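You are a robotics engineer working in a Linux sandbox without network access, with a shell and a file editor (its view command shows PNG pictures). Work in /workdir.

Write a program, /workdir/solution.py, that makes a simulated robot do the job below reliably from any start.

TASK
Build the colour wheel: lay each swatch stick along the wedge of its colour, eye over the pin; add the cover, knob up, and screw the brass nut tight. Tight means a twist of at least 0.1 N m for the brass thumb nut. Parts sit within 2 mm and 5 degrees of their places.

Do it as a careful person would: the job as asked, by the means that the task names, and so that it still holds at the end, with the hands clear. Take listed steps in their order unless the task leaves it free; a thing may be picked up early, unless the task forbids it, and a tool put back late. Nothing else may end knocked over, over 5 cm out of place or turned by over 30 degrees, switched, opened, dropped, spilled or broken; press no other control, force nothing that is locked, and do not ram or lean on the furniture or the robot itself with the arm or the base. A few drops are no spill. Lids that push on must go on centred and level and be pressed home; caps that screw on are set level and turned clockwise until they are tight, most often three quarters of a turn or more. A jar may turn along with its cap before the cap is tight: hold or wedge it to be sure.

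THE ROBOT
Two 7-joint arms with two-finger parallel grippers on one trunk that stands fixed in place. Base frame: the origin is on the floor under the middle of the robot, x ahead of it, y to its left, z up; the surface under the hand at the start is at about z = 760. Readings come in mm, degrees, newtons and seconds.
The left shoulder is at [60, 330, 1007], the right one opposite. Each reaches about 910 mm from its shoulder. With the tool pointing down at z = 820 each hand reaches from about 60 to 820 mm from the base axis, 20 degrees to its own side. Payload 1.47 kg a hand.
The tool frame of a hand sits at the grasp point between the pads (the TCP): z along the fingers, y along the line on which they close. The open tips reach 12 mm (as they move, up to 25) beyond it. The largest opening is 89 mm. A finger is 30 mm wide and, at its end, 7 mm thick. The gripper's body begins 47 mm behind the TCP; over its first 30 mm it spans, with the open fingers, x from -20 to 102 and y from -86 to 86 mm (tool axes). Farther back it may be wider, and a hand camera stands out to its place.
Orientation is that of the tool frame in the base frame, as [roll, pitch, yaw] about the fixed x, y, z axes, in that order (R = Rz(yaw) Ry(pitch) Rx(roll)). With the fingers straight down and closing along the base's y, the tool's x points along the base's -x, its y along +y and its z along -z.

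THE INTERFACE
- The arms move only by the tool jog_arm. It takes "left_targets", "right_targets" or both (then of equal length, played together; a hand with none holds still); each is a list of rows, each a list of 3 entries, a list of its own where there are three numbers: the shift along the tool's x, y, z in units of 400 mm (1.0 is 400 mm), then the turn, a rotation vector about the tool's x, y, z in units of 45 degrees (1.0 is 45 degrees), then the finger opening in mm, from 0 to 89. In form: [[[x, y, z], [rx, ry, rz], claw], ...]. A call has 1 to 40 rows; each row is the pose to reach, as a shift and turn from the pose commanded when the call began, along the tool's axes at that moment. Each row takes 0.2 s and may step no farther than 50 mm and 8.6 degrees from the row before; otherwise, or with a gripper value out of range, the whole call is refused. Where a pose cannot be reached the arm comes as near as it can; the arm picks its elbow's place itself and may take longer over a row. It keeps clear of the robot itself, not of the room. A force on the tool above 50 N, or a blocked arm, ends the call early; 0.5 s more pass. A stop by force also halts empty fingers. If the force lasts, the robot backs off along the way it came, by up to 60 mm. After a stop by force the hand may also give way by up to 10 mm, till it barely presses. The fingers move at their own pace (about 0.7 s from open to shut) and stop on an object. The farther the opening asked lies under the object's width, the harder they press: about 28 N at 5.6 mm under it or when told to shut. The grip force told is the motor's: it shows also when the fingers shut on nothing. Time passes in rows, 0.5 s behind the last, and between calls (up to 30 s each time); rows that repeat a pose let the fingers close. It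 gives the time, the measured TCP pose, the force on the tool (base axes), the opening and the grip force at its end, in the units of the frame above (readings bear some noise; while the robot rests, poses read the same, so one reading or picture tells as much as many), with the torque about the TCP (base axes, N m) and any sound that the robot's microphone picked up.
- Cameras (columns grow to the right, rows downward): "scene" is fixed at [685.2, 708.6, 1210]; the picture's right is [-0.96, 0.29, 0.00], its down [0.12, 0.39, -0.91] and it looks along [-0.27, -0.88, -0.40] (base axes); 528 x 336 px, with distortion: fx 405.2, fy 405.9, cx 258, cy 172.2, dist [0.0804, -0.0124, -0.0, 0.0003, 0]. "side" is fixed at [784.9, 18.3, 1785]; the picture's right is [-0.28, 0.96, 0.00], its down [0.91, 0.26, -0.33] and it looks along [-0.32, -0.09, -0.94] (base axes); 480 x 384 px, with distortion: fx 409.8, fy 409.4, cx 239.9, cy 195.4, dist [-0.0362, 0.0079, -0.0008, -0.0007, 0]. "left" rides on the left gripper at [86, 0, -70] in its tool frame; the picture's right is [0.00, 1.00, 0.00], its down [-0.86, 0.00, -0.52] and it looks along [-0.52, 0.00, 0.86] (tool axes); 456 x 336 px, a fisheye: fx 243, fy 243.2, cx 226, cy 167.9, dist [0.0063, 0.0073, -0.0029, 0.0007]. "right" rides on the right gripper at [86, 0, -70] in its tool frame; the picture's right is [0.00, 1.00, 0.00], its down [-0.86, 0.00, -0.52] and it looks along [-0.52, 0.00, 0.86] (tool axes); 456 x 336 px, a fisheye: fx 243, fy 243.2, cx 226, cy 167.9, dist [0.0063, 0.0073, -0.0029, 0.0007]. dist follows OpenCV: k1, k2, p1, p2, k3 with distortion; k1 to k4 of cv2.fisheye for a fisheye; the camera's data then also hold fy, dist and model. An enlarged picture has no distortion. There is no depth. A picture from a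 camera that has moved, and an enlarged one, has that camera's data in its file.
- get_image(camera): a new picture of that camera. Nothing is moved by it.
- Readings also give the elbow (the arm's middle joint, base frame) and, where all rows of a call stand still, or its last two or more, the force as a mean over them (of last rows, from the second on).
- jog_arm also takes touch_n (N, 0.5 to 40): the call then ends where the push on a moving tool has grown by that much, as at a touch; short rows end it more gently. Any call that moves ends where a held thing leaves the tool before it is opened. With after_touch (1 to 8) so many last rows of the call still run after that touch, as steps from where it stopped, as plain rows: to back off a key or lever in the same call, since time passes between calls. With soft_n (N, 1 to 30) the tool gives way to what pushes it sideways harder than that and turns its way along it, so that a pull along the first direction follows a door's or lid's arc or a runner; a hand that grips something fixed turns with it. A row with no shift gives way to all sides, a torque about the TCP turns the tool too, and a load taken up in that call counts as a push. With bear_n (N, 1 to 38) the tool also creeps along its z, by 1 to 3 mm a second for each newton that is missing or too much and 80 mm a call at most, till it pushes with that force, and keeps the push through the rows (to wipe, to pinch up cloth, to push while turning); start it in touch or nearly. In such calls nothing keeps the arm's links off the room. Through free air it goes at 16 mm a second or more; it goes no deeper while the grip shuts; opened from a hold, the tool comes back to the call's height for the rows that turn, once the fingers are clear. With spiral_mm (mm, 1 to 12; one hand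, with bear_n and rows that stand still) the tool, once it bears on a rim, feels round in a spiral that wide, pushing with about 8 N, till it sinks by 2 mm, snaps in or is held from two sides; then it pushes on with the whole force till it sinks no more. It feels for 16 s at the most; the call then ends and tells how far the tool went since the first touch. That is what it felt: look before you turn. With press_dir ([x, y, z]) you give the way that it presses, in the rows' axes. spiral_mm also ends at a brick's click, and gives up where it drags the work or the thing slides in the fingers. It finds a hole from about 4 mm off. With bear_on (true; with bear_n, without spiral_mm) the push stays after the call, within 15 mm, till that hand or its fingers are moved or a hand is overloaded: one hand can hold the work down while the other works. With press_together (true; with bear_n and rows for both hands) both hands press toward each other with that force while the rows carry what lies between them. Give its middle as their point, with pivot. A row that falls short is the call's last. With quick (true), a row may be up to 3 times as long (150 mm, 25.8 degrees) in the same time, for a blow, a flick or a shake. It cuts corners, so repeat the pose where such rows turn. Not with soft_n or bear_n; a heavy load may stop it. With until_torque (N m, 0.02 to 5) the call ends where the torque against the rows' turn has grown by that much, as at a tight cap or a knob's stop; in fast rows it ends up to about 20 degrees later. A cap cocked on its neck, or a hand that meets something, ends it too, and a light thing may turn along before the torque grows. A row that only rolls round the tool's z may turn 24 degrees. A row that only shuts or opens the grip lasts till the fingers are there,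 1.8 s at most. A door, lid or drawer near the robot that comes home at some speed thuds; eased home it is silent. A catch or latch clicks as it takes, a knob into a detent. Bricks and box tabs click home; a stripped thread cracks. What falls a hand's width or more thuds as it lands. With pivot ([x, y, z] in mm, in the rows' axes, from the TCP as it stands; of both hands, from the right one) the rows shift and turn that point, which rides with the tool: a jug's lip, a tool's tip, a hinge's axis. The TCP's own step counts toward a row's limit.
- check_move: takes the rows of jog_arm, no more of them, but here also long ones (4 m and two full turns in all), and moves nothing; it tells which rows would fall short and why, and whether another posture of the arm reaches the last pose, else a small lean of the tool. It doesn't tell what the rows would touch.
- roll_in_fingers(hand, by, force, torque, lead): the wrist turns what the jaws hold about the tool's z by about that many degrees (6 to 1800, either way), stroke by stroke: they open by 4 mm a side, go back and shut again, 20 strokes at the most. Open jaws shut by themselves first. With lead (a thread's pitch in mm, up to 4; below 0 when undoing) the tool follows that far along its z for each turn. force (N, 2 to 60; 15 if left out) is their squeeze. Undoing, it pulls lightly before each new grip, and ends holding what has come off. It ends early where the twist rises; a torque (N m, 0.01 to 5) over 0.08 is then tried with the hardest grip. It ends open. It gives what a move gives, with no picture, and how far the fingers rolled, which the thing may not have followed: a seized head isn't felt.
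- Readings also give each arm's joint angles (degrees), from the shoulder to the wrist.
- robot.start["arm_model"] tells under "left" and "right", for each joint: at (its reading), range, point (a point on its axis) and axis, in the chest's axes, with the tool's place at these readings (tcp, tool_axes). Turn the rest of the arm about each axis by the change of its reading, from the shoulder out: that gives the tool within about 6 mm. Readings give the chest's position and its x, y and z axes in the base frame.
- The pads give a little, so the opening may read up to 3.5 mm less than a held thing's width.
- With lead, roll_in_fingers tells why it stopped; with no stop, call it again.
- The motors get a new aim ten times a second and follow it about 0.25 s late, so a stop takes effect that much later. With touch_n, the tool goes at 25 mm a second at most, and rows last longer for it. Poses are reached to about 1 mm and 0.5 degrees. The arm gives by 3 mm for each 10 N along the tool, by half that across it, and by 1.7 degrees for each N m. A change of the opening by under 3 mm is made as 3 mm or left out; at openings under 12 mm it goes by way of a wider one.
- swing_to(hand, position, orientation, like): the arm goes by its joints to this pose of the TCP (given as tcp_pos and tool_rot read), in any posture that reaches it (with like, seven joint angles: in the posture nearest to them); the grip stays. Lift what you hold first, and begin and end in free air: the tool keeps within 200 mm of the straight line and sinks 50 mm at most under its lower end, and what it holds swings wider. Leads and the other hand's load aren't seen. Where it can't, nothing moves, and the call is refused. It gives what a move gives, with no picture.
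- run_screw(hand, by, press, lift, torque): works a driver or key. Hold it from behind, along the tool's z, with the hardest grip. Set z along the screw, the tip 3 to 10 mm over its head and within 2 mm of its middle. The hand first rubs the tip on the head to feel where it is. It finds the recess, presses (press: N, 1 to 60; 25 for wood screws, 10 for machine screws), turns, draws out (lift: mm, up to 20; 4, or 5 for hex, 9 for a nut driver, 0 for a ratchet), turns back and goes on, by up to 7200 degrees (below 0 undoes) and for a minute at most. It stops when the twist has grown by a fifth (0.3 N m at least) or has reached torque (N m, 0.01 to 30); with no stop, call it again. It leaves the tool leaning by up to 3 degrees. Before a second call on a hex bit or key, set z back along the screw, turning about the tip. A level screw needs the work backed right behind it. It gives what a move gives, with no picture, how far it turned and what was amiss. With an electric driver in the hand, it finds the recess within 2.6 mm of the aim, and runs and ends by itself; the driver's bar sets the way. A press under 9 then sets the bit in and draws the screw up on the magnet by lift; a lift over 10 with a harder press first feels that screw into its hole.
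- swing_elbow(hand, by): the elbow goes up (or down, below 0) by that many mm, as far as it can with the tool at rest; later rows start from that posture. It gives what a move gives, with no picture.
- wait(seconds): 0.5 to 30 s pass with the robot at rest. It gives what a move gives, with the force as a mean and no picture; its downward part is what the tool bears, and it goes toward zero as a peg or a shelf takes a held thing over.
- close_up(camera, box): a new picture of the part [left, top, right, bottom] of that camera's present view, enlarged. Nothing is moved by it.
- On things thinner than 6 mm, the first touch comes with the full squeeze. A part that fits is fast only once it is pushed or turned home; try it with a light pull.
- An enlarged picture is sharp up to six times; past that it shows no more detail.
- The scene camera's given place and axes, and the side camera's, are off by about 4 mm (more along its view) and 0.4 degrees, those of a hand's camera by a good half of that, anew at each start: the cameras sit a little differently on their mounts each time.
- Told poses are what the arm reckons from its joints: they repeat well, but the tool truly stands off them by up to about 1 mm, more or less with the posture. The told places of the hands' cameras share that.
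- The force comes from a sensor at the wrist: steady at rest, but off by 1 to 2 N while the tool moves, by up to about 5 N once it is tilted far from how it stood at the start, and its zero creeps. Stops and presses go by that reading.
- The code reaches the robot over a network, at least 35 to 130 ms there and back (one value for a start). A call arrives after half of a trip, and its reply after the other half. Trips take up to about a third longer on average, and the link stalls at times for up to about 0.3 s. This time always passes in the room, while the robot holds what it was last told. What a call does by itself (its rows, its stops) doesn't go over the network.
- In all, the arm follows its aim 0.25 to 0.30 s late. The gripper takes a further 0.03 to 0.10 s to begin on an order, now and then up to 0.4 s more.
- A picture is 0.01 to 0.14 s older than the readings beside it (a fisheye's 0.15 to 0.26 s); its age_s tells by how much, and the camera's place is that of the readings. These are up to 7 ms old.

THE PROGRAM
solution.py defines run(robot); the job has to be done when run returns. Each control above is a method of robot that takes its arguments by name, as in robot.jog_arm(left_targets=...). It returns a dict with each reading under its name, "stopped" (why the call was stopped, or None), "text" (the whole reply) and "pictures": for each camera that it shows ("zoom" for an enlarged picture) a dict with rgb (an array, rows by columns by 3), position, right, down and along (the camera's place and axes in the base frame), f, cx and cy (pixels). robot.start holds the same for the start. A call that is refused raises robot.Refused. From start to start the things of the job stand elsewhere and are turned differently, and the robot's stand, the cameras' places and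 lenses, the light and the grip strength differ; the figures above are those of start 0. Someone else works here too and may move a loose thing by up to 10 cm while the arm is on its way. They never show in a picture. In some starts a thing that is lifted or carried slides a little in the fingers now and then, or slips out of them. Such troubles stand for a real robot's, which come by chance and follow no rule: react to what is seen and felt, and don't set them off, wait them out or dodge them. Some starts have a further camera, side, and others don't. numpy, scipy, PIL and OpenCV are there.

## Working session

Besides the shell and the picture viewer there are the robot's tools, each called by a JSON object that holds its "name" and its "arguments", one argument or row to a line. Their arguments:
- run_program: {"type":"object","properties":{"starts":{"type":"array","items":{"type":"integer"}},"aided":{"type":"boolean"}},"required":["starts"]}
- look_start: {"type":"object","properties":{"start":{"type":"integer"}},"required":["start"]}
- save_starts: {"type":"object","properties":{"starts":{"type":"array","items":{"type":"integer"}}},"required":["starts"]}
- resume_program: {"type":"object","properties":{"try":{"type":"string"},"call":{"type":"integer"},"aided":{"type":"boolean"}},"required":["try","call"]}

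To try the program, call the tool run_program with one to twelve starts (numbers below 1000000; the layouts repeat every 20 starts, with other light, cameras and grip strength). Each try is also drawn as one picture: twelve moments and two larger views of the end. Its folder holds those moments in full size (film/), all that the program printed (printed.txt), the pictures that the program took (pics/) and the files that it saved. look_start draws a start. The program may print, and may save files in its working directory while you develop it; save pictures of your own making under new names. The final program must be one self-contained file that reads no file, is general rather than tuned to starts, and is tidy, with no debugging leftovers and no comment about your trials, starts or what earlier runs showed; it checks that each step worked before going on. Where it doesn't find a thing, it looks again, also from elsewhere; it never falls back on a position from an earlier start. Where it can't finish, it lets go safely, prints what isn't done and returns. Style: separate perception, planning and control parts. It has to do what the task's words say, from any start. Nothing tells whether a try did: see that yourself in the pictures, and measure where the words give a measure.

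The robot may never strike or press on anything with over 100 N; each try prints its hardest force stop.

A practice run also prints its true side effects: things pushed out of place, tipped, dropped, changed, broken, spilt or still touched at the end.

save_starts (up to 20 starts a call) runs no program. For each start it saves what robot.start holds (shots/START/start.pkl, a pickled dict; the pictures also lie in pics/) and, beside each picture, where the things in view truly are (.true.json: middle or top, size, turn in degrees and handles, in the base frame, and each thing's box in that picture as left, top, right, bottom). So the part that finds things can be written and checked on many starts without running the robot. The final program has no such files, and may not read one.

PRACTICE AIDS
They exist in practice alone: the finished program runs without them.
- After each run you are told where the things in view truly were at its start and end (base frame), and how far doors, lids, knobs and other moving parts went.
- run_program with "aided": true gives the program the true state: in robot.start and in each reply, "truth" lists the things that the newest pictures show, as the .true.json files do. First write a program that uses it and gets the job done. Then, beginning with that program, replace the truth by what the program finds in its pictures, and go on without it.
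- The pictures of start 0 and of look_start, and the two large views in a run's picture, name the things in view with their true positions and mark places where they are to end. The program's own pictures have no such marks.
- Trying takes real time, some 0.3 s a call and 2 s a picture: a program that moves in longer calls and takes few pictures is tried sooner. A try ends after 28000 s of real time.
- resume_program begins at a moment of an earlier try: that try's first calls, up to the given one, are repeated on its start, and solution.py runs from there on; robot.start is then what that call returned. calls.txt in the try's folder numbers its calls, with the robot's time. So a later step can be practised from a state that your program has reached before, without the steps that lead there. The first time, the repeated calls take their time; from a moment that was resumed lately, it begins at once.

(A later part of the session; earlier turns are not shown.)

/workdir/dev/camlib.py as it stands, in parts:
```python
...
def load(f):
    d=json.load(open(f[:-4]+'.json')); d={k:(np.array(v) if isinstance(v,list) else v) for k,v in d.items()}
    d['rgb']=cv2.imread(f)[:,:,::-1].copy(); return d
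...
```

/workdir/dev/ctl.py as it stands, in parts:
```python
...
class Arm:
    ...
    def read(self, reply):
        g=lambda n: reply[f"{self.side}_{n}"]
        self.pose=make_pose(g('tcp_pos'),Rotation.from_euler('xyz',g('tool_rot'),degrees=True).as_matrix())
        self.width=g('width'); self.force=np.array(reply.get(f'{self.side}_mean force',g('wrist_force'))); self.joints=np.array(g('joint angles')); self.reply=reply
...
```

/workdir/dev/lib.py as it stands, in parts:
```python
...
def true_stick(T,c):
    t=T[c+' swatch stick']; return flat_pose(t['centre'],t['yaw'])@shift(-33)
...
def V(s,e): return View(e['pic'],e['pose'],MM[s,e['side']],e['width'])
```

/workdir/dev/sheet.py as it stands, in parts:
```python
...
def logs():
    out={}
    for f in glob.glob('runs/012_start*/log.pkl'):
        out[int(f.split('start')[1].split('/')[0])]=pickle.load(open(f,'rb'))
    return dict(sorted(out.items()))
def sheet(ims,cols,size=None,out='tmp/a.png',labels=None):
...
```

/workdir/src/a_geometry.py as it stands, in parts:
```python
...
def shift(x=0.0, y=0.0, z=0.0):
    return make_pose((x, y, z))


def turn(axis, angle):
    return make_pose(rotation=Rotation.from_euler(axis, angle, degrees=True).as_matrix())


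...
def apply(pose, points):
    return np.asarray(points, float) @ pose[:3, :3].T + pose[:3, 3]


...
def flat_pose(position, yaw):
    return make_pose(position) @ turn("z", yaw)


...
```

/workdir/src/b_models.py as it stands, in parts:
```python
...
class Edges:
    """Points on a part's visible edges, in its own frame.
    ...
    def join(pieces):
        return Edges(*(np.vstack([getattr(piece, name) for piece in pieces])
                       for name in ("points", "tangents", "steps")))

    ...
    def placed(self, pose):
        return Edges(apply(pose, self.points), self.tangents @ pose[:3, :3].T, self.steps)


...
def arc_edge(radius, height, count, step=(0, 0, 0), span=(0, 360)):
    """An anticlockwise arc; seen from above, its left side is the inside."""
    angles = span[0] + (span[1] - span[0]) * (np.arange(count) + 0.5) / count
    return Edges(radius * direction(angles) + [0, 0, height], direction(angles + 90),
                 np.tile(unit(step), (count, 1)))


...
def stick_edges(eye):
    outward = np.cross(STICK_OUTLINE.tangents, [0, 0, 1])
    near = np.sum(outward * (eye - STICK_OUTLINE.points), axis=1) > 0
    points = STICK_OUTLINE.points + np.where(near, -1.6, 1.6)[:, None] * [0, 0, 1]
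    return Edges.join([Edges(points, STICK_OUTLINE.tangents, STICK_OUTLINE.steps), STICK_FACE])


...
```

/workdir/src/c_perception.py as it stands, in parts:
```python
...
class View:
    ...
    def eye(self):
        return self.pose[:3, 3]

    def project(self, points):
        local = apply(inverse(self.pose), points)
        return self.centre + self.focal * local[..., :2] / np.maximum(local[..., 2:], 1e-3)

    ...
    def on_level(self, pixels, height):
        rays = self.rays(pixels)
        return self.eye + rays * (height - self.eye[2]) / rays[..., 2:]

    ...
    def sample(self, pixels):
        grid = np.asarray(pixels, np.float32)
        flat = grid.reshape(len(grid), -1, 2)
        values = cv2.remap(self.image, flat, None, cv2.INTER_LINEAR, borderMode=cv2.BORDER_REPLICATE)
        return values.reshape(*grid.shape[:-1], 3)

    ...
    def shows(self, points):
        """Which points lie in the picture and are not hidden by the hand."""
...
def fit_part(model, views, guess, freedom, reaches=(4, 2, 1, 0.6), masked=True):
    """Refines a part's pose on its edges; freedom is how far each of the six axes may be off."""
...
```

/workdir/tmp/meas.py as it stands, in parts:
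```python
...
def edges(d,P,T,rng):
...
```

View /workdir/tmp/a.png

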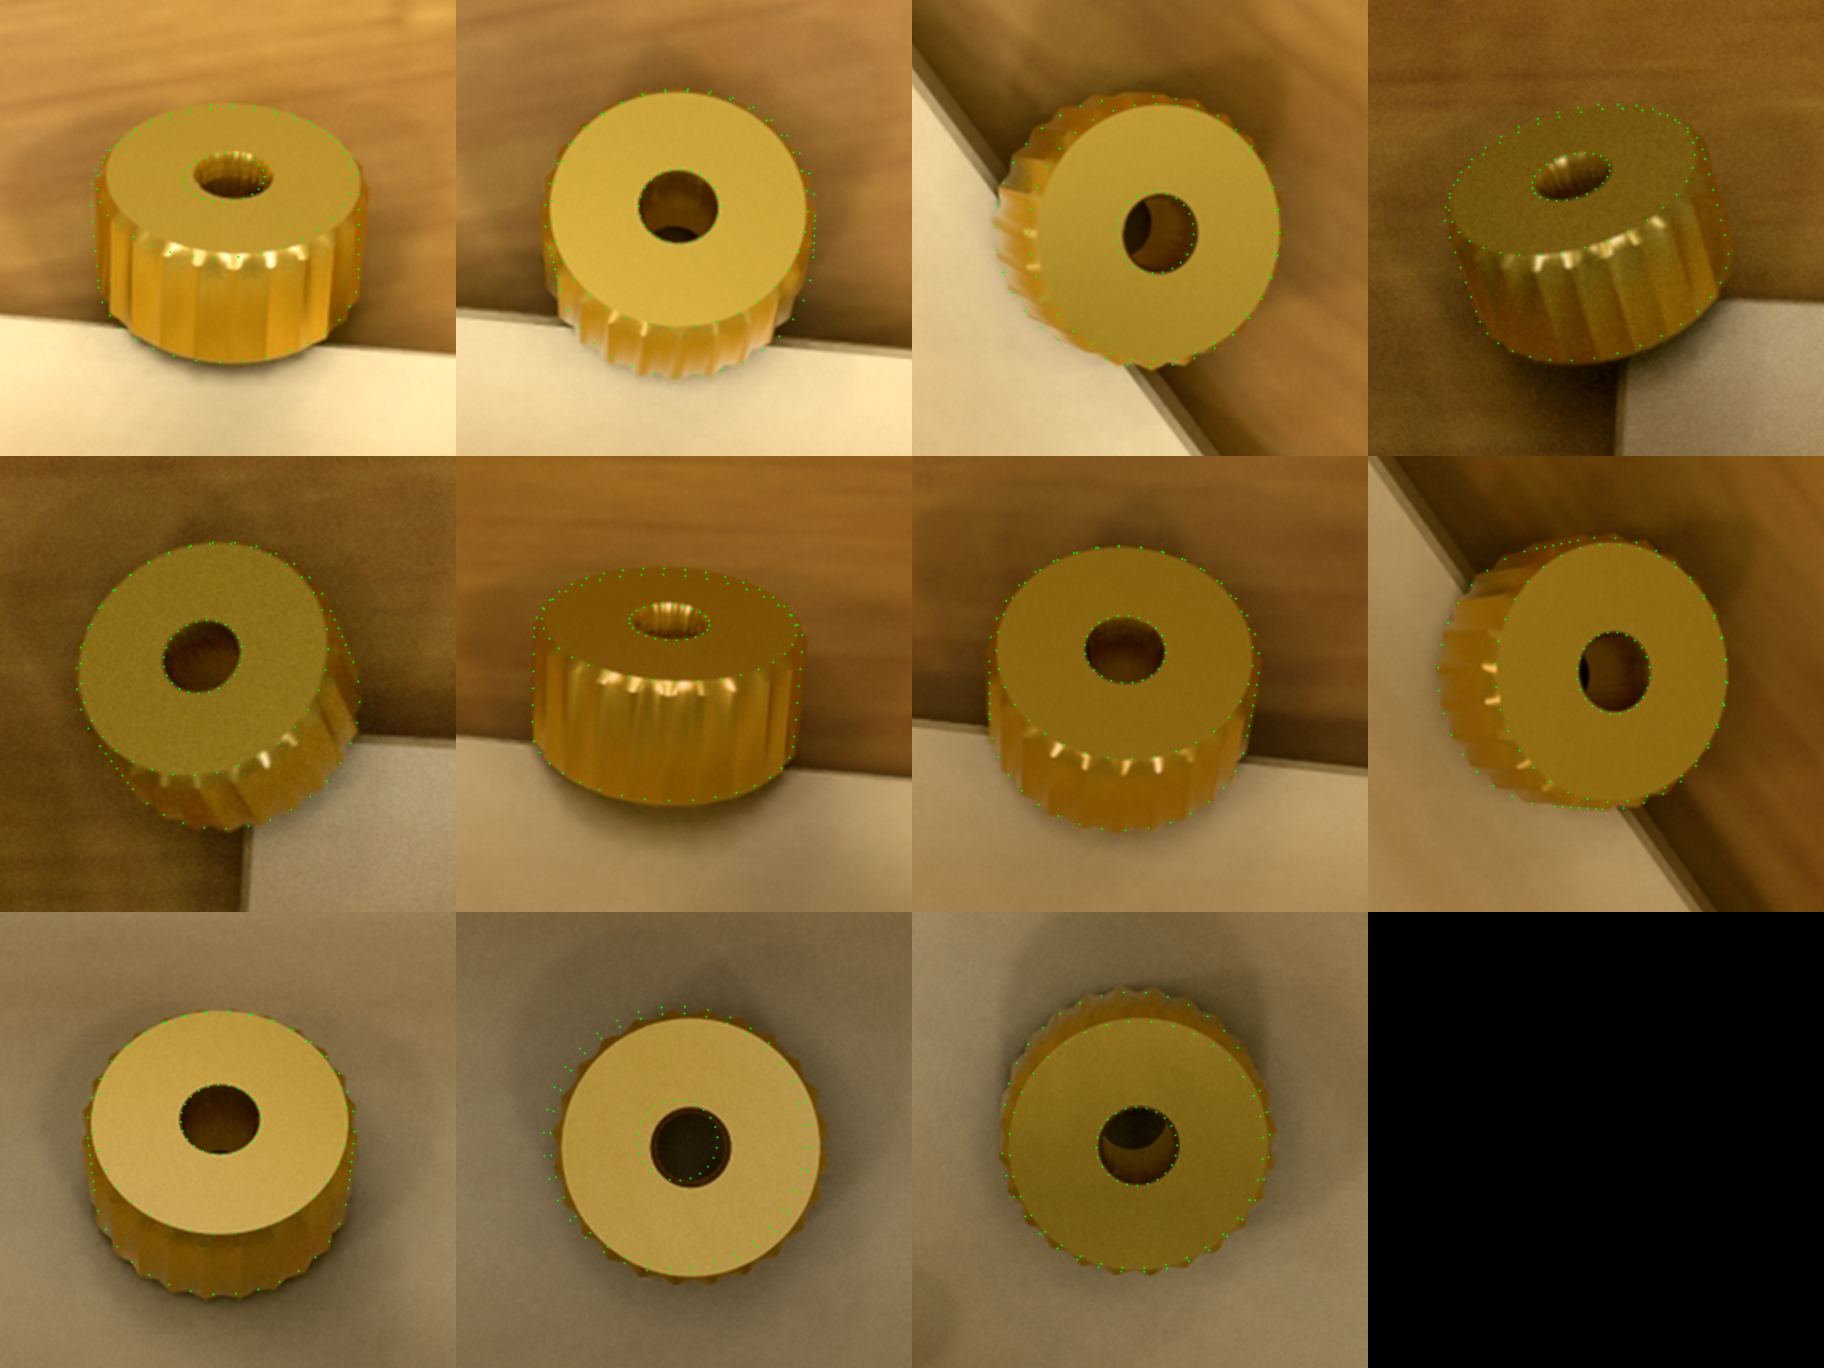

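```bash
cd /workdir; cat >> src/c_perception.py <<'E'


class Plan:
    """A view redrawn as seen from straight above at one level; rows run along x, columns along y."""

    def __init__(self, view, height, grain=1.0):
        width, rows = view.image.shape[1::-1]
        corners = view.on_level([(0, 0), (width, 0), (0, rows), (width, rows)], height)[:, :2]
        low = np.maximum(corners.min(axis=0), view.eye[:2] - 420)
        high = np.minimum(corners.max(axis=0), view.eye[:2] + 420)
        xs, ys = (np.arange(a, max(b, a + 100), grain) for a, b in zip(low, high))
        self.points = np.stack(np.broadcast_arrays(xs[:, None], ys[None], height), axis=-1)
        self.grain, self.height = grain, height
        self.image = view.sample(view.project(self.points))
        coarse = view.shows(self.points[::4, ::4]).astype(np.uint8)
        self.seen = cv2.erode(np.kron(coarse, np.ones((4, 4), np.uint8))[:len(xs), :len(ys)], np.ones((7, 7)))
        along_x, along_y = (ndimage.gaussian_filter(self.image, (1, 1, 0), order=order)
                            for order in ((1, 0, 0), (0, 1, 0)))
        xx, yy, xy = (np.sum(a * b, axis=2) for a, b in ((along_x,) * 2, (along_y,) * 2, (along_x, along_y)))
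        self.grain_field = np.dstack([xx - yy, 2 * xy]) * (self.seen / (xx + yy + 16))[..., None]

    def likeness(self, edges):
        """How well the picture's edges run like the given ones, for each place of their origin."""
        half = int(np.abs(edges.points[:, :2]).max() / self.grain) + 3
        kernel = np.zeros((2 * half + 1, 2 * half + 1, 2), np.float32)
        cells = np.round(edges.points[:, :2] / self.grain).astype(int) + half
        twice = 2 * np.arctan2(edges.tangents[:, 0], -edges.tangents[:, 1])
        np.add.at(kernel, (cells[:, 0], cells[:, 1]), np.c_[np.cos(twice), np.sin(twice)] / len(cells))
        padded = cv2.copyMakeBorder(self.grain_field.astype(np.float32), *[half] * 4, cv2.BORDER_CONSTANT)
        return cv2.matchTemplate(padded, kernel, cv2.TM_CCORR)

    def search(self, edges, yaws, count, spacing, least):
        """The best places and turns for a flat outline."""
        best, best_yaw = np.full(self.seen.shape, -1.0), np.zeros(self.seen.shape)
        for yaw in yaws:
            score = self.likeness(edges.placed(turn("z", yaw)))
            best_yaw[score > best] = yaw
            best = np.maximum(best, score)
        return [(best[cell], flat_pose(self.points[cell], best_yaw[cell]))
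                for cell in self.peaks(best, count, spacing, least)]

    def peaks(self, score, count, spacing, least):
        top = (score == ndimage.maximum_filter(score, int(2 * spacing / self.grain) + 1)) & (score > least)
        return sorted(zip(*np.nonzero(top)), key=lambda cell: -score[cell])[:count]
E
cat > dev/t9.py <<'E'
exec(open('dev/lib.py').read())
import time
LL=logs(); up=np.array([0,0,1e4])
for s,L in LL.items():
    T=L[-1]['T']
    for e in L:
        if e['tag']!='tile': continue
        TT={t['name']:t for t in e['truth']}
        v=V(s,e); t0=time.time(); P=Plan(v,779); t1=time.time()
        def lab(p,names,tol):
            for n in names:
                if n in TT and np.linalg.norm(np.array(TT[n]['centre'][:2])-p[:2])<tol: return '*'
            return ''
        out=[]
        for sc,p in P.search(WHEEL_EDGES,range(0,30,3),2,30,0): out.append(f"{sc:.2f}{lab(p[:3,3],['colour wheel base'],5)}")
        out.append('|C')
        for sc,p in P.search(arc_edge(31.7,0,72),[0],3,10,0): out.append(f"{sc:.2f}{lab(p[:3,3],['round hub cover'],9)}")
        out.append('|N'+('+' if 'brass thumb nut' in TT else ''))
        for sc,p in P.search(Edges.join([arc_edge(12,0,36),arc_edge(3.6,0,24)]),[0],3,10,0): out.append(f"{sc:.2f}{lab(p[:3,3],['brass thumb nut'],9)}")
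        out.append('|S%d'%sum('stick' in n for n in TT)); t2=time.time()
        for sc,p in P.search(stick_edges(up).placed(shift(-33)),range(0,360,4),14,8,0.3): out.append(f"{sc:.2f}{lab(p[:3,3],[n for n in TT if 'stick' in n],4)}")
        print(s,' '.join(out),f'{t1-t0:.1f} {t2-t1:.1f} {time.time()-t2:.1f}')
E
python dev/t9.py
```

```text
1 0.24 0.24 |C 0.97* 0.50 0.41 |N+ 0.84 0.69 0.69 |S12 0.90* 0.90* 0.87* 0.86* 0.81* 0.63 0.62 0.59 0.58 0.55 0.54 0.54 0.54 0.52 0.1 0.7 3.4
1 0.87* 0.26 |C 0.98* 0.59 0.54 |N+ 0.88 0.60 0.58 |S12 0.94* 0.92* 0.90* 0.90* 0.89* 0.88* 0.56 0.56 0.56 0.54 0.53 0.53 0.52 0.52 0.1 0.6 3.1
1 0.33* 0.27 |C 0.59 0.57 0.51 |N+ 0.95* 0.60 0.54 |S12 0.93* 0.93* 0.92* 0.90* 0.89* 0.88* 0.65 0.64 0.61 0.61 0.61 0.60 0.60 0.60 0.1 0.6 3.1
1 0.91* 0.23 |C 0.63 0.55 0.54 |N+ 0.66* 0.63 0.62 |S12 0.93* 0.92* 0.92* 0.92* 0.88* 0.81* 0.76* 0.76* 0.76* 0.70 0.57 0.56 0.55 0.54 0.1 0.6 3.1
2 0.25 0.23 |C 0.94* 0.43 0.42 |N+ 0.88 0.62 0.57 |S12 0.94* 0.94* 0.91* 0.91* 0.59 0.57 0.57 0.54 0.53 0.52 0.51 0.51 0.50 0.49 0.1 0.6 3.4
2 0.78* 0.24 |C 0.96* 0.53 0.51 |N+ 0.85 0.56 0.55 |S12 0.94* 0.94* 0.93* 0.93* 0.92* 0.91* 0.56 0.55 0.54 0.54 0.53 0.53 0.53 0.53 0.1 0.6 3.8
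2 0.51* 0.24 |C 0.45 0.45 0.43 |N+ 0.97* 0.56 0.54 |S12 0.92* 0.91* 0.91* 0.89* 0.85* 0.85* 0.65 0.64 0.62 0.62 0.61 0.61 0.59 0.59 0.1 0.7 3.6
2 0.92* 0.25 |C 0.57 0.52 0.44 |N+ 0.63* 0.60 0.53 |S12 0.91* 0.90* 0.89* 0.89* 0.89* 0.88* 0.88* 0.85* 0.69 0.54 0.53 0.53 0.53 0.52 0.1 0.6 3.1
3 0.24 0.24 |C 0.98* 0.46 0.45 |N+ 0.84 0.62 0.56 |S12 0.91* 0.90* 0.88* 0.87* 0.87* 0.85* 0.57 0.56 0.53 0.52 0.52 0.51 0.51 0.50 0.1 0.6 3.1
3 0.94* 0.24 |C 0.79* 0.48 0.46 |N+ 0.81 0.59 0.58 |S12 0.91* 0.90* 0.89* 0.89* 0.87* 0.70* 0.66 0.52 0.52 0.51 0.51 0.51 0.50 0.49 0.1 0.6 3.2
3 0.23 0.22 |C 0.45 0.44 0.42 |N+ 0.98* 0.56 0.55 |S12 0.88* 0.87* 0.87* 0.87* 0.85* 0.81* 0.56 0.56 0.56 0.56 0.55 0.55 0.55 0.54 0.1 0.6 3.6
3 0.90* 0.22 |C 0.50 0.44 0.43 |N+ 0.56 0.52 0.51 |S12 0.92* 0.91* 0.88* 0.87* 0.83* 0.57 0.53 0.51 0.51 0.50 0.49 0.49 0.49 0.48 0.1 0.8 3.1
4 0.22 0.21 |C 0.51 0.41 0.40 |N+ 0.50 0.49 0.47 |S12 0.92* 0.91* 0.91* 0.90* 0.57 0.50 0.49 0.49 0.47 0.47 0.47 0.44 0.44 0.43 0.1 0.6 3.1
4 0.52* 0.24 |C 0.99* 0.50 0.43 |N+ 0.90 0.60 0.55 |S12 0.94* 0.94* 0.94* 0.92* 0.91* 0.90* 0.51 0.51 0.50 0.50 0.50 0.49 0.48 0.48 0.1 0.6 3.1
4 0.50* 0.24 |C 0.44 0.43 0.42 |N+ 0.56 0.54 0.53 |S12 0.91* 0.91* 0.90* 0.87* 0.87* 0.85* 0.58 0.54 0.52 0.52 0.52 0.52 0.51 0.49 0.1 0.6 3.0
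4 0.90* 0.26 |C 0.98* 0.58 0.42 |N+ 0.90 0.65* 0.61 |S12 0.93* 0.92* 0.91* 0.84* 0.63* 0.51 0.51 0.50 0.48 0.48 0.47 0.47 0.44 0.44 0.1 0.6 3.0
5 0.26 0.26 |C 0.92* 0.44 0.43 |N+ 0.90 0.63 0.58 |S12 0.94* 0.93* 0.92* 0.92* 0.91* 0.90* 0.54 0.54 0.53 0.52 0.52 0.52 0.52 0.52 0.1 0.6 3.2
5 0.94* 0.25 |C 0.94* 0.59 0.46 |N+ 0.85 0.59 0.59 |S12 0.94* 0.93* 0.93* 0.92* 0.92* 0.91* 0.65 0.55 0.55 0.53 0.53 0.53 0.52 0.52 0.1 0.6 3.8
5 0.25 0.22 |C 0.44 0.43 0.42 |N+ 0.98* 0.58 0.56 |S12 0.91* 0.88* 0.88* 0.87* 0.86* 0.84* 0.64 0.63 0.62 0.61 0.61 0.60 0.58 0.58 0.1 0.7 3.7
5 0.90* 0.22 |C 0.66 0.47 0.44 |N+ 0.56 0.52 0.52 |S12 0.91* 0.91* 0.90* 0.89* 0.88* 0.87* 0.84* 0.72 0.56 0.56 0.54 0.54 0.53 0.52 0.1 0.7 3.8
8 0.25 0.24 |C 0.93* 0.45 0.42 |N+ 0.89 0.51 0.51 |S12 0.93* 0.92* 0.90* 0.90* 0.86* 0.62 0.58 0.56 0.55 0.52 0.50 0.50 0.50 0.49 0.1 0.7 3.7
8 0.88* 0.23 |C 0.91* 0.57 0.41 |N+ 0.91 0.60 0.56 |S12 0.95* 0.94* 0.93* 0.93* 0.91* 0.87* 0.52 0.52 0.52 0.51 0.51 0.51 0.50 0.50 0.1 0.7 3.2
8 0.25 0.24 |C 0.48 0.44 0.42 |N+ 0.59* 0.55 0.55 |S12 0.93* 0.92* 0.91* 0.88* 0.88* 0.87* 0.57 0.56 0.56 0.56 0.56 0.55 0.55 0.55 0.1 0.7 3.7
8 0.93* 0.26 |C 0.55 0.42 0.42 |N+ 0.97* 0.52 0.51 |S12 0.93* 0.91* 0.91* 0.90* 0.87* 0.73* 0.54 0.53 0.51 0.50 0.50 0.50 0.49 0.49 0.1 0.6 3.2
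9 0.25 0.24 |C 0.44* 0.43 0.43 |N+ 0.55 0.54 0.53 |S12 0.93* 0.93* 0.92* 0.90* 0.90* 0.88* 0.54 0.54 0.52 0.51 0.50 0.50 0.50 0.50 0.1 0.7 3.3
9 0.92* 0.24 |C 0.98* 0.60 0.42 |N+ 0.89 0.58 0.58 |S12 0.94* 0.93* 0.92* 0.92* 0.92* 0.90* 0.62 0.57 0.52 0.52 0.51 0.50 0.50 0.49 0.1 0.5 2.9
9 0.29 0.25 |C 0.45 0.41 0.40 |N+ 0.80* 0.58 0.55 |S12 0.95* 0.95* 0.92* 0.91* 0.91* 0.90* 0.58 0.57 0.57 0.57 0.57 0.57 0.57 0.53 0.1 0.6 3.9
9 0.94* 0.26 |C 0.59 0.50* 0.47 |N+ 0.70* 0.57 0.53 |S12 0.96* 0.95* 0.95* 0.92* 0.91* 0.54 0.53 0.51 0.51 0.50 0.50 0.50 0.50 0.49 0.1 0.7 3.2
10 0.23 0.22 |C 0.92 0.43 0.40 |N+ 0.88 0.56 0.51 |S12 0.90* 0.90* 0.89* 0.89* 0.88* 0.85* 0.53 0.53 0.52 0.52 0.51 0.50 0.50 0.49 0.1 0.5 2.9
10 0.87* 0.26 |C 0.93* 0.54 0.43 |N+ 0.91 0.62 0.59 |S12 0.94* 0.92* 0.91* 0.91* 0.90* 0.80* 0.57 0.53 0.52 0.50 0.49 0.49 0.49 0.48 0.1 0.5 2.9
10 0.25 0.24 |C 0.46 0.43 0.42 |N+ 0.99* 0.60 0.60 |S12 0.93* 0.92* 0.92* 0.88* 0.88* 0.88* 0.57 0.57 0.57 0.56 0.56 0.56 0.56 0.55 0.1 0.5 2.9
10 0.90* 0.26 |C 0.47 0.45 0.44 |N+ 0.98* 0.58 0.53 |S12 0.94* 0.94* 0.94* 0.90* 0.90* 0.55 0.53 0.52 0.51 0.50 0.49 0.49 0.49 0.48 0.1 0.6 2.9
13 0.24 0.23 |C 0.96* 0.53 0.45 |N+ 0.89 0.65 0.55 |S12 0.96* 0.95* 0.95* 0.93* 0.93* 0.92* 0.60 0.58 0.56 0.56 0.55 0.55 0.55 0.54 0.1 0.5 2.9
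13 0.89* 0.25 |C 0.97* 0.55 0.47 |N+ 0.88 0.57 0.53 |S12 0.95* 0.93* 0.93* 0.92* 0.92* 0.91* 0.64 0.53 0.52 0.52 0.51 0.51 0.51 0.51 0.1 0.5 2.9
13 0.24 0.22 |C 0.42 0.40 0.40 |N+ 0.98* 0.57 0.56 |S12 0.95* 0.94* 0.93* 0.92* 0.90* 0.65 0.63 0.61 0.61 0.60 0.59 0.59 0.59 0.59 0.1 0.5 2.9
13 0.89* 0.25 |C 0.57 0.46 0.42 |N+ 0.98* 0.55 0.53 |S12 0.94* 0.93* 0.93* 0.92* 0.92* 0.88* 0.66 0.62 0.59 0.59 0.59 0.57 0.56 0.55 0.1 0.6 3.0
15 0.24 0.24 |C 0.99* 0.42 0.41 |N+ 0.86 0.64 0.54 |S12 0.96* 0.96* 0.94* 0.94* 0.72* 0.70* 0.61 0.59 0.56 0.56 0.55 0.54 0.53 0.52 0.1 0.5 2.9
15 0.92* 0.23 |C 0.98* 0.55 0.51 |N+ 0.90 0.62 0.62 |S12 0.96* 0.95* 0.94* 0.94* 0.93* 0.69 0.65* 0.56 0.54 0.53 0.52 0.51 0.51 0.50 0.1 0.5 2.8
15 0.25 0.24 |C 0.72 0.67 0.42 |N+ 0.81* 0.56 0.52 |S12 0.95* 0.94* 0.94* 0.90* 0.79* 0.64 0.64 0.62* 0.61 0.61 0.60 0.59 0.59 0.58 0.1 0.5 2.8
15 0.90* 0.22 |C 0.78* 0.69 0.67 |N+ 0.83 0.81* 0.64 |S12 0.94* 0.93* 0.92* 0.91* 0.88* 0.72* 0.68 0.59 0.58 0.54 0.54 0.54 0.53* 0.52 0.1 0.5 2.8
18 0.23 0.23 |C 0.98* 0.46 0.45 |N+ 0.89 0.58 0.54 |S12 0.92* 0.92* 0.92* 0.91* 0.90* 0.61* 0.57 0.56 0.52 0.51 0.50 0.50 0.50 0.49 0.1 0.5 2.8
18 0.90* 0.23 |C 0.98* 0.64 0.46 |N+ 0.85 0.59 0.59 |S12 0.92* 0.92* 0.91* 0.91* 0.90* 0.88* 0.66 0.53 0.53 0.52 0.51 0.51 0.51 0.50 0.1 0.5 2.9
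18 0.26 0.20 |C 0.43 0.42 0.40 |N+ 0.65* 0.55 0.51 |S12 0.93* 0.92* 0.91* 0.90* 0.89* 0.88* 0.56 0.56 0.55 0.55 0.54 0.54 0.54 0.54 0.1 0.5 3.0
18 0.91* 0.22 |C 0.55 0.43 0.43 |N+ 0.55 0.54 0.51 |S12 0.94* 0.93* 0.93* 0.92* 0.89* 0.80* 0.55 0.54 0.53 0.52 0.51 0.51 0.51 0.51 0.1 0.5 2.9
19 0.23 0.21 |C 0.90* 0.43 0.40 |N+ 0.93 0.56 0.55 |S12 0.93* 0.93* 0.91* 0.91* 0.90* 0.86* 0.56 0.54 0.53 0.52 0.51 0.51 0.50 0.50 0.1 0.5 3.7
19 0.89* 0.22 |C 0.57 0.42 0.41 |N+ 0.54 0.54 0.52 |S12 0.93* 0.92* 0.92* 0.91* 0.91* 0.54 0.51 0.50 0.50 0.49 0.47 0.47 0.47 0.47 0.1 0.7 3.1
19 0.24 0.23 |C 0.42 0.41 0.40 |N+ 0.98* 0.56 0.55 |S12 0.94* 0.93* 0.93* 0.92* 0.91* 0.90* 0.56 0.56 0.56 0.56 0.55 0.55 0.53 0.52 0.1 0.5 2.9
19 0.92* 0.23 |C 0.56 0.43 0.42 |N+ 0.98* 0.52 0.51 |S12 0.95* 0.95* 0.94* 0.94* 0.90* 0.89* 0.57 0.54 0.51 0.51 0.50 0.49 0.49 0.49 0.1 0.5 2.9
```

```bash
cd /workdir; cat > dev/t10.py <<'E'
exec(open('dev/lib.py').read())
import json
d=pickle.load(open('shots/0/start.pkl','rb')); m=d['arm_model']['right']
print([ (j['range']) for j in m['joints']] if 'joints' in m else m)
LAY={}
for s in range(20):
    T={}
    for f in glob.glob(f'shots/{s}/pics/*.true.json'):
        for t in json.load(open(f))['things']: T[t['name']]=t
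    LAY[s]=T
    D=lambda n:'%4d %4d'%tuple(np.linalg.norm((np.array(T[n]['centre'])-SHOULDERS[a])[:2]) for a in('left','right')) if n in T else '   -    -'
    far={a:max([np.linalg.norm((np.array(t['centre'])-SHOULDERS[a])[:2]) for n,t in T.items() if 'stick' in n and (t['centre'][1]>T['colour wheel base']['centre'][1])==(a=='left')]+[0]) for a in SHOULDERS}
    print(s,'wheel',T['colour wheel base']['centre'][:2],D('colour wheel base'),'| cover',D('round hub cover'),'| nut',D('brass thumb nut'),'| sticks far',int(far['left']),int(far['right']))
pickle.dump(LAY,open('tmp/lay.pkl','wb'))
E
python dev/t10.py
```

```text
{'at': [-90.45, -27.32, 76.3, 108.61, 27.02, 79.57, 158.99], 'range': [[-175.0, 175.0], [-116.0, 118.0], [-175.0, 175.0], [-3.0, 181.0], [-175.0, 175.0], [-95.0, 178.0], [-175.0, 175.0]], 'point': [[60.0, -330.0, 0.0], [60.0, -330.0, 0.0], [61.0, -195.5, 260.3], [112.0, -207.0, 266.0], [450.6, -299.6, 272.1], [450.6, -299.6, 272.1], [521.7, -326.8, 175.2]], 'axis': [[0.0, 0.0, 1.0], [1.0, -0.0078, 0.0], [0.0036, 0.4589, 0.8885], [0.2435, 0.8613, -0.4459], [0.9181, -0.353, -0.1805], [0.359, 0.9333, 0.001], [0.0009, 0.0007, -1.0]], 'slides': [False, False, False, False, False, False, False], 'tcp': [521.8, -326.7, 25.4], 'tool_axes': [[-1.0, 0.0005, -0.0009], [0.0005, 1.0, 0.0007], [0.0009, 0.0007, -1.0]]}
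0 wheel [538.0, -111.0]  650  525 | cover  733  712 | nut  830  574 | sticks far 609 510
1 wheel [581.0, -168.0]  720  545 | cover  588  691 | nut  967  593 | sticks far 562 487
2 wheel [625.0, -205.0]  778  578 | cover  621  765 | nut  978  592 | sticks far 614 527
3 wheel [706.0, -100.0]  776  685 | cover  706  918 | nut 1078  712 | sticks far 671 635
4 wheel [694.0, -220.0]  839  643 | cover  833  801 | nut 1029  768 | sticks far 736 674
5 wheel [656.0, -78.0]  722  647 | cover  664  823 | nut 1007  594 | sticks far 581 596
6 wheel [669.0, -221.0]  821  618 | cover  789  724 | nut 1047  658 | sticks far 673 604
7 wheel [580.0, -66.0]  653  583 | cover  659  777 | nut  810  615 | sticks far 571 529
8 wheel [701.0, -132.0]  790  670 | cover  746  883 | nut  926  696 | sticks far 678 619
9 wheel [706.0, -121.0]  787  678 | cover  783  822 | nut 1012  700 | sticks far 681 595
10 wheel [713.0, -103.0]  783  691 | cover  766  850 | nut 1002  739 | sticks far 655 598
11 wheel [537.0, -161.0]  684  506 | cover  580  797 | nut  804  442 | sticks far 607 569
12 wheel [623.0, -147.0]  737  591 | cover  735  811 | nut 1040  662 | sticks far 631 616
13 wheel [582.0, -13.0]  624  610 | cover  623  768 | nut  861  624 | sticks far 529 530
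14 wheel [547.0, -109.0]  655  534 | cover  705  697 | nut  996  643 | sticks far 590 506
15 wheel [532.0, -89.0]  631  529 | cover  593  660 | nut  840  552 | sticks far 492 444
16 wheel [671.0, -105.0]  750  651 | cover  708  767 | nut  912  693 | sticks far 602 543
17 wheel [587.0, -72.0]  662  586 | cover  635  817 | nut  952  590 | sticks far 551 524
18 wheel [733.0, -116.0]  807  706 | cover  742  874 | nut 1010  730 | sticks far 685 624
19 wheel [728.0, -32.0]  759  731 | cover  735  966 | nut  900  648 | sticks far 646 597
```

```bash
cd /workdir; cat >> src/c_perception.py <<'E'


def head_colour(view, stick):
    """Colour of the dullest part of a stick's head, with its shaft taken for ivory; None if hidden."""
    head = apply(stick, [(u, v, 2) for u in np.arange(49.0, 68.0, 2.0) for v in (-3, 0, 3)])
    shaft = apply(stick, [(u, v, 2) for u in np.arange(20.0, 43.0, 2.0) for v in (-1, 1)])
    head, shaft = head[view.shows(head)], shaft[view.shows(shaft)]
    if len(head) < 15 or len(shaft) < 8:
        return None
    colours = view.sample(view.project(head))
    dullest = colours[np.argsort(colours.sum(axis=1))[:len(colours) // 2]]
    return np.median(dullest, axis=0) * IVORY / np.median(view.sample(view.project(shaft)), axis=0)
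E
cat > dev/t11.py <<'E'
exec(open('dev/lib.py').read())
LL=logs(); D=[]
for s,L in LL.items():
    T=L[-1]['T']
    for i,e in enumerate(L):
        if e['tag'] not in('tile','pregrasp','board'): continue
        v=V(s,e)
        for c in COLOURS:
            if c+' swatch stick' not in T: continue
            S=true_stick(T,c)
            if not v.shows(apply(S,[(0,0,0),(66,0,0)])).all(): continue
            f=fit_part(stick_edges,[v],S,[4,4,0.01,0.01,0.01,4],reaches=(3,1.5,1))
            h=head_colour(v,f.pose)
            sh=np.median(v.sample(v.project(apply(f.pose,[(u,0,2) for u in range(20,43,2)]))),0)
            if h is not None: D.append((s,i,e['tag'],c,h,sh,f.support))
pickle.dump(D,open('tmp/col.pkl','wb'))
for c in COLOURS:
    H=np.array([d[4] for d in D if d[3]==c]); o=np.argsort(H.sum(1)); n=len(o)
    print(c,n,*[H[o[int(q*(n-1))]].round() for q in (0,0.15,0.35,0.6,0.8,0.9,1)])
print(np.percentile([d[6] for d in D if d[2]=='tile'],[0,5,50]),np.percentile([d[6] for d in D if d[2]=='board'],[0,5,50]))
S=np.array([d[5] for d in D]); print(np.percentile(S[:,2]/S[:,0],[0,5,50,95,100]),np.mean(S.max(1)>252))
ims=[cv2.imread(f'shots/{s}/pics/'+[f for f in __import__('os').listdir(f'shots/{s}/pics') if f.endswith('scene.png')][0])[:,:,::-1] for s in (1,4,9,19)]
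cv2.imwrite('tmp/a.png',np.vstack([np.hstack(ims[:2]),np.hstack(ims[2:])])[:,:,::-1]) if len({i.shape for i in ims})==1 else sheet(ims,2,528)
E
python dev/t11.py
```

```text
red 58 [180.   9.   6.] [182.  11.  12.] [195.  10.  12.] [196.  24.  26.] [212. 121. 123.] [230. 163. 163.] [234. 186. 190.]
orange 74 [215. 106.  10.] [223. 110.   9.] [234. 113.   5.] [224. 113.  27.] [232. 136.  89.] [235. 184. 166.] [256. 205. 191.]
yellow 59 [231. 201.   9.] [233. 204.  16.] [231. 203.  26.] [231. 203.  49.] [234. 207.  56.] [230. 210.  84.] [230. 228. 179.]
green 60 [ 18. 122.  29.] [ 22. 135.  29.] [ 22. 139.  35.] [ 30. 138.  39.] [ 37. 138.  46.] [ 93. 158. 101.] [193. 236. 208.]
teal 52 [  1. 145. 158.] [  3. 149. 162.] [ 12. 147. 159.] [ 16. 152. 163.] [173. 222. 224.] [242. 250. 262.] [276. 290. 303.]
blue 57 [ 12.  64. 178.] [ 21.  66. 176.] [ 13.  68. 186.] [ 28.  73. 186.] [ 72.  99. 192.] [206. 218. 253.] [269. 281. 305.]
purple 60 [ 97.  29. 147.] [ 98.  30. 153.] [101.  30. 158.] [104.  34. 160.] [112.  46. 170.] [140. 106. 178.] [199. 188. 240.]
pink 49 [219. 129. 169.] [229. 137. 177.] [232. 137. 179.] [238. 142. 184.] [237. 153. 189.] [233. 172. 196.] [269. 225. 249.]
white 58 [205. 211. 207.] [227. 233. 228.] [231. 237. 234.] [236. 242. 240.] [240. 245. 243.] [247. 253. 251.] [256. 263. 263.]
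grey 56 [116. 123. 130.] [123. 128. 132.] [128. 134. 138.] [137. 138. 141.] [141. 145. 146.] [142. 148. 148.] [217. 226. 227.]
black 62 [2. 1. 1.] [5. 2. 2.] [19. 16. 13.] [29. 24. 16.] [33. 31. 24.] [59. 60. 55.] [199. 206. 209.]
brown 61 [95. 51.  2.] [102.  56.   4.] [103.  59.  15.] [106.  63.  18.] [115.  65.  24.] [126.  77.  38.] [220. 203. 198.]
[0.71 0.76 0.87] [0.54 0.59 0.8 ]
[0.74 0.76 0.82 0.89 0.94] 0.08781869688385269
```

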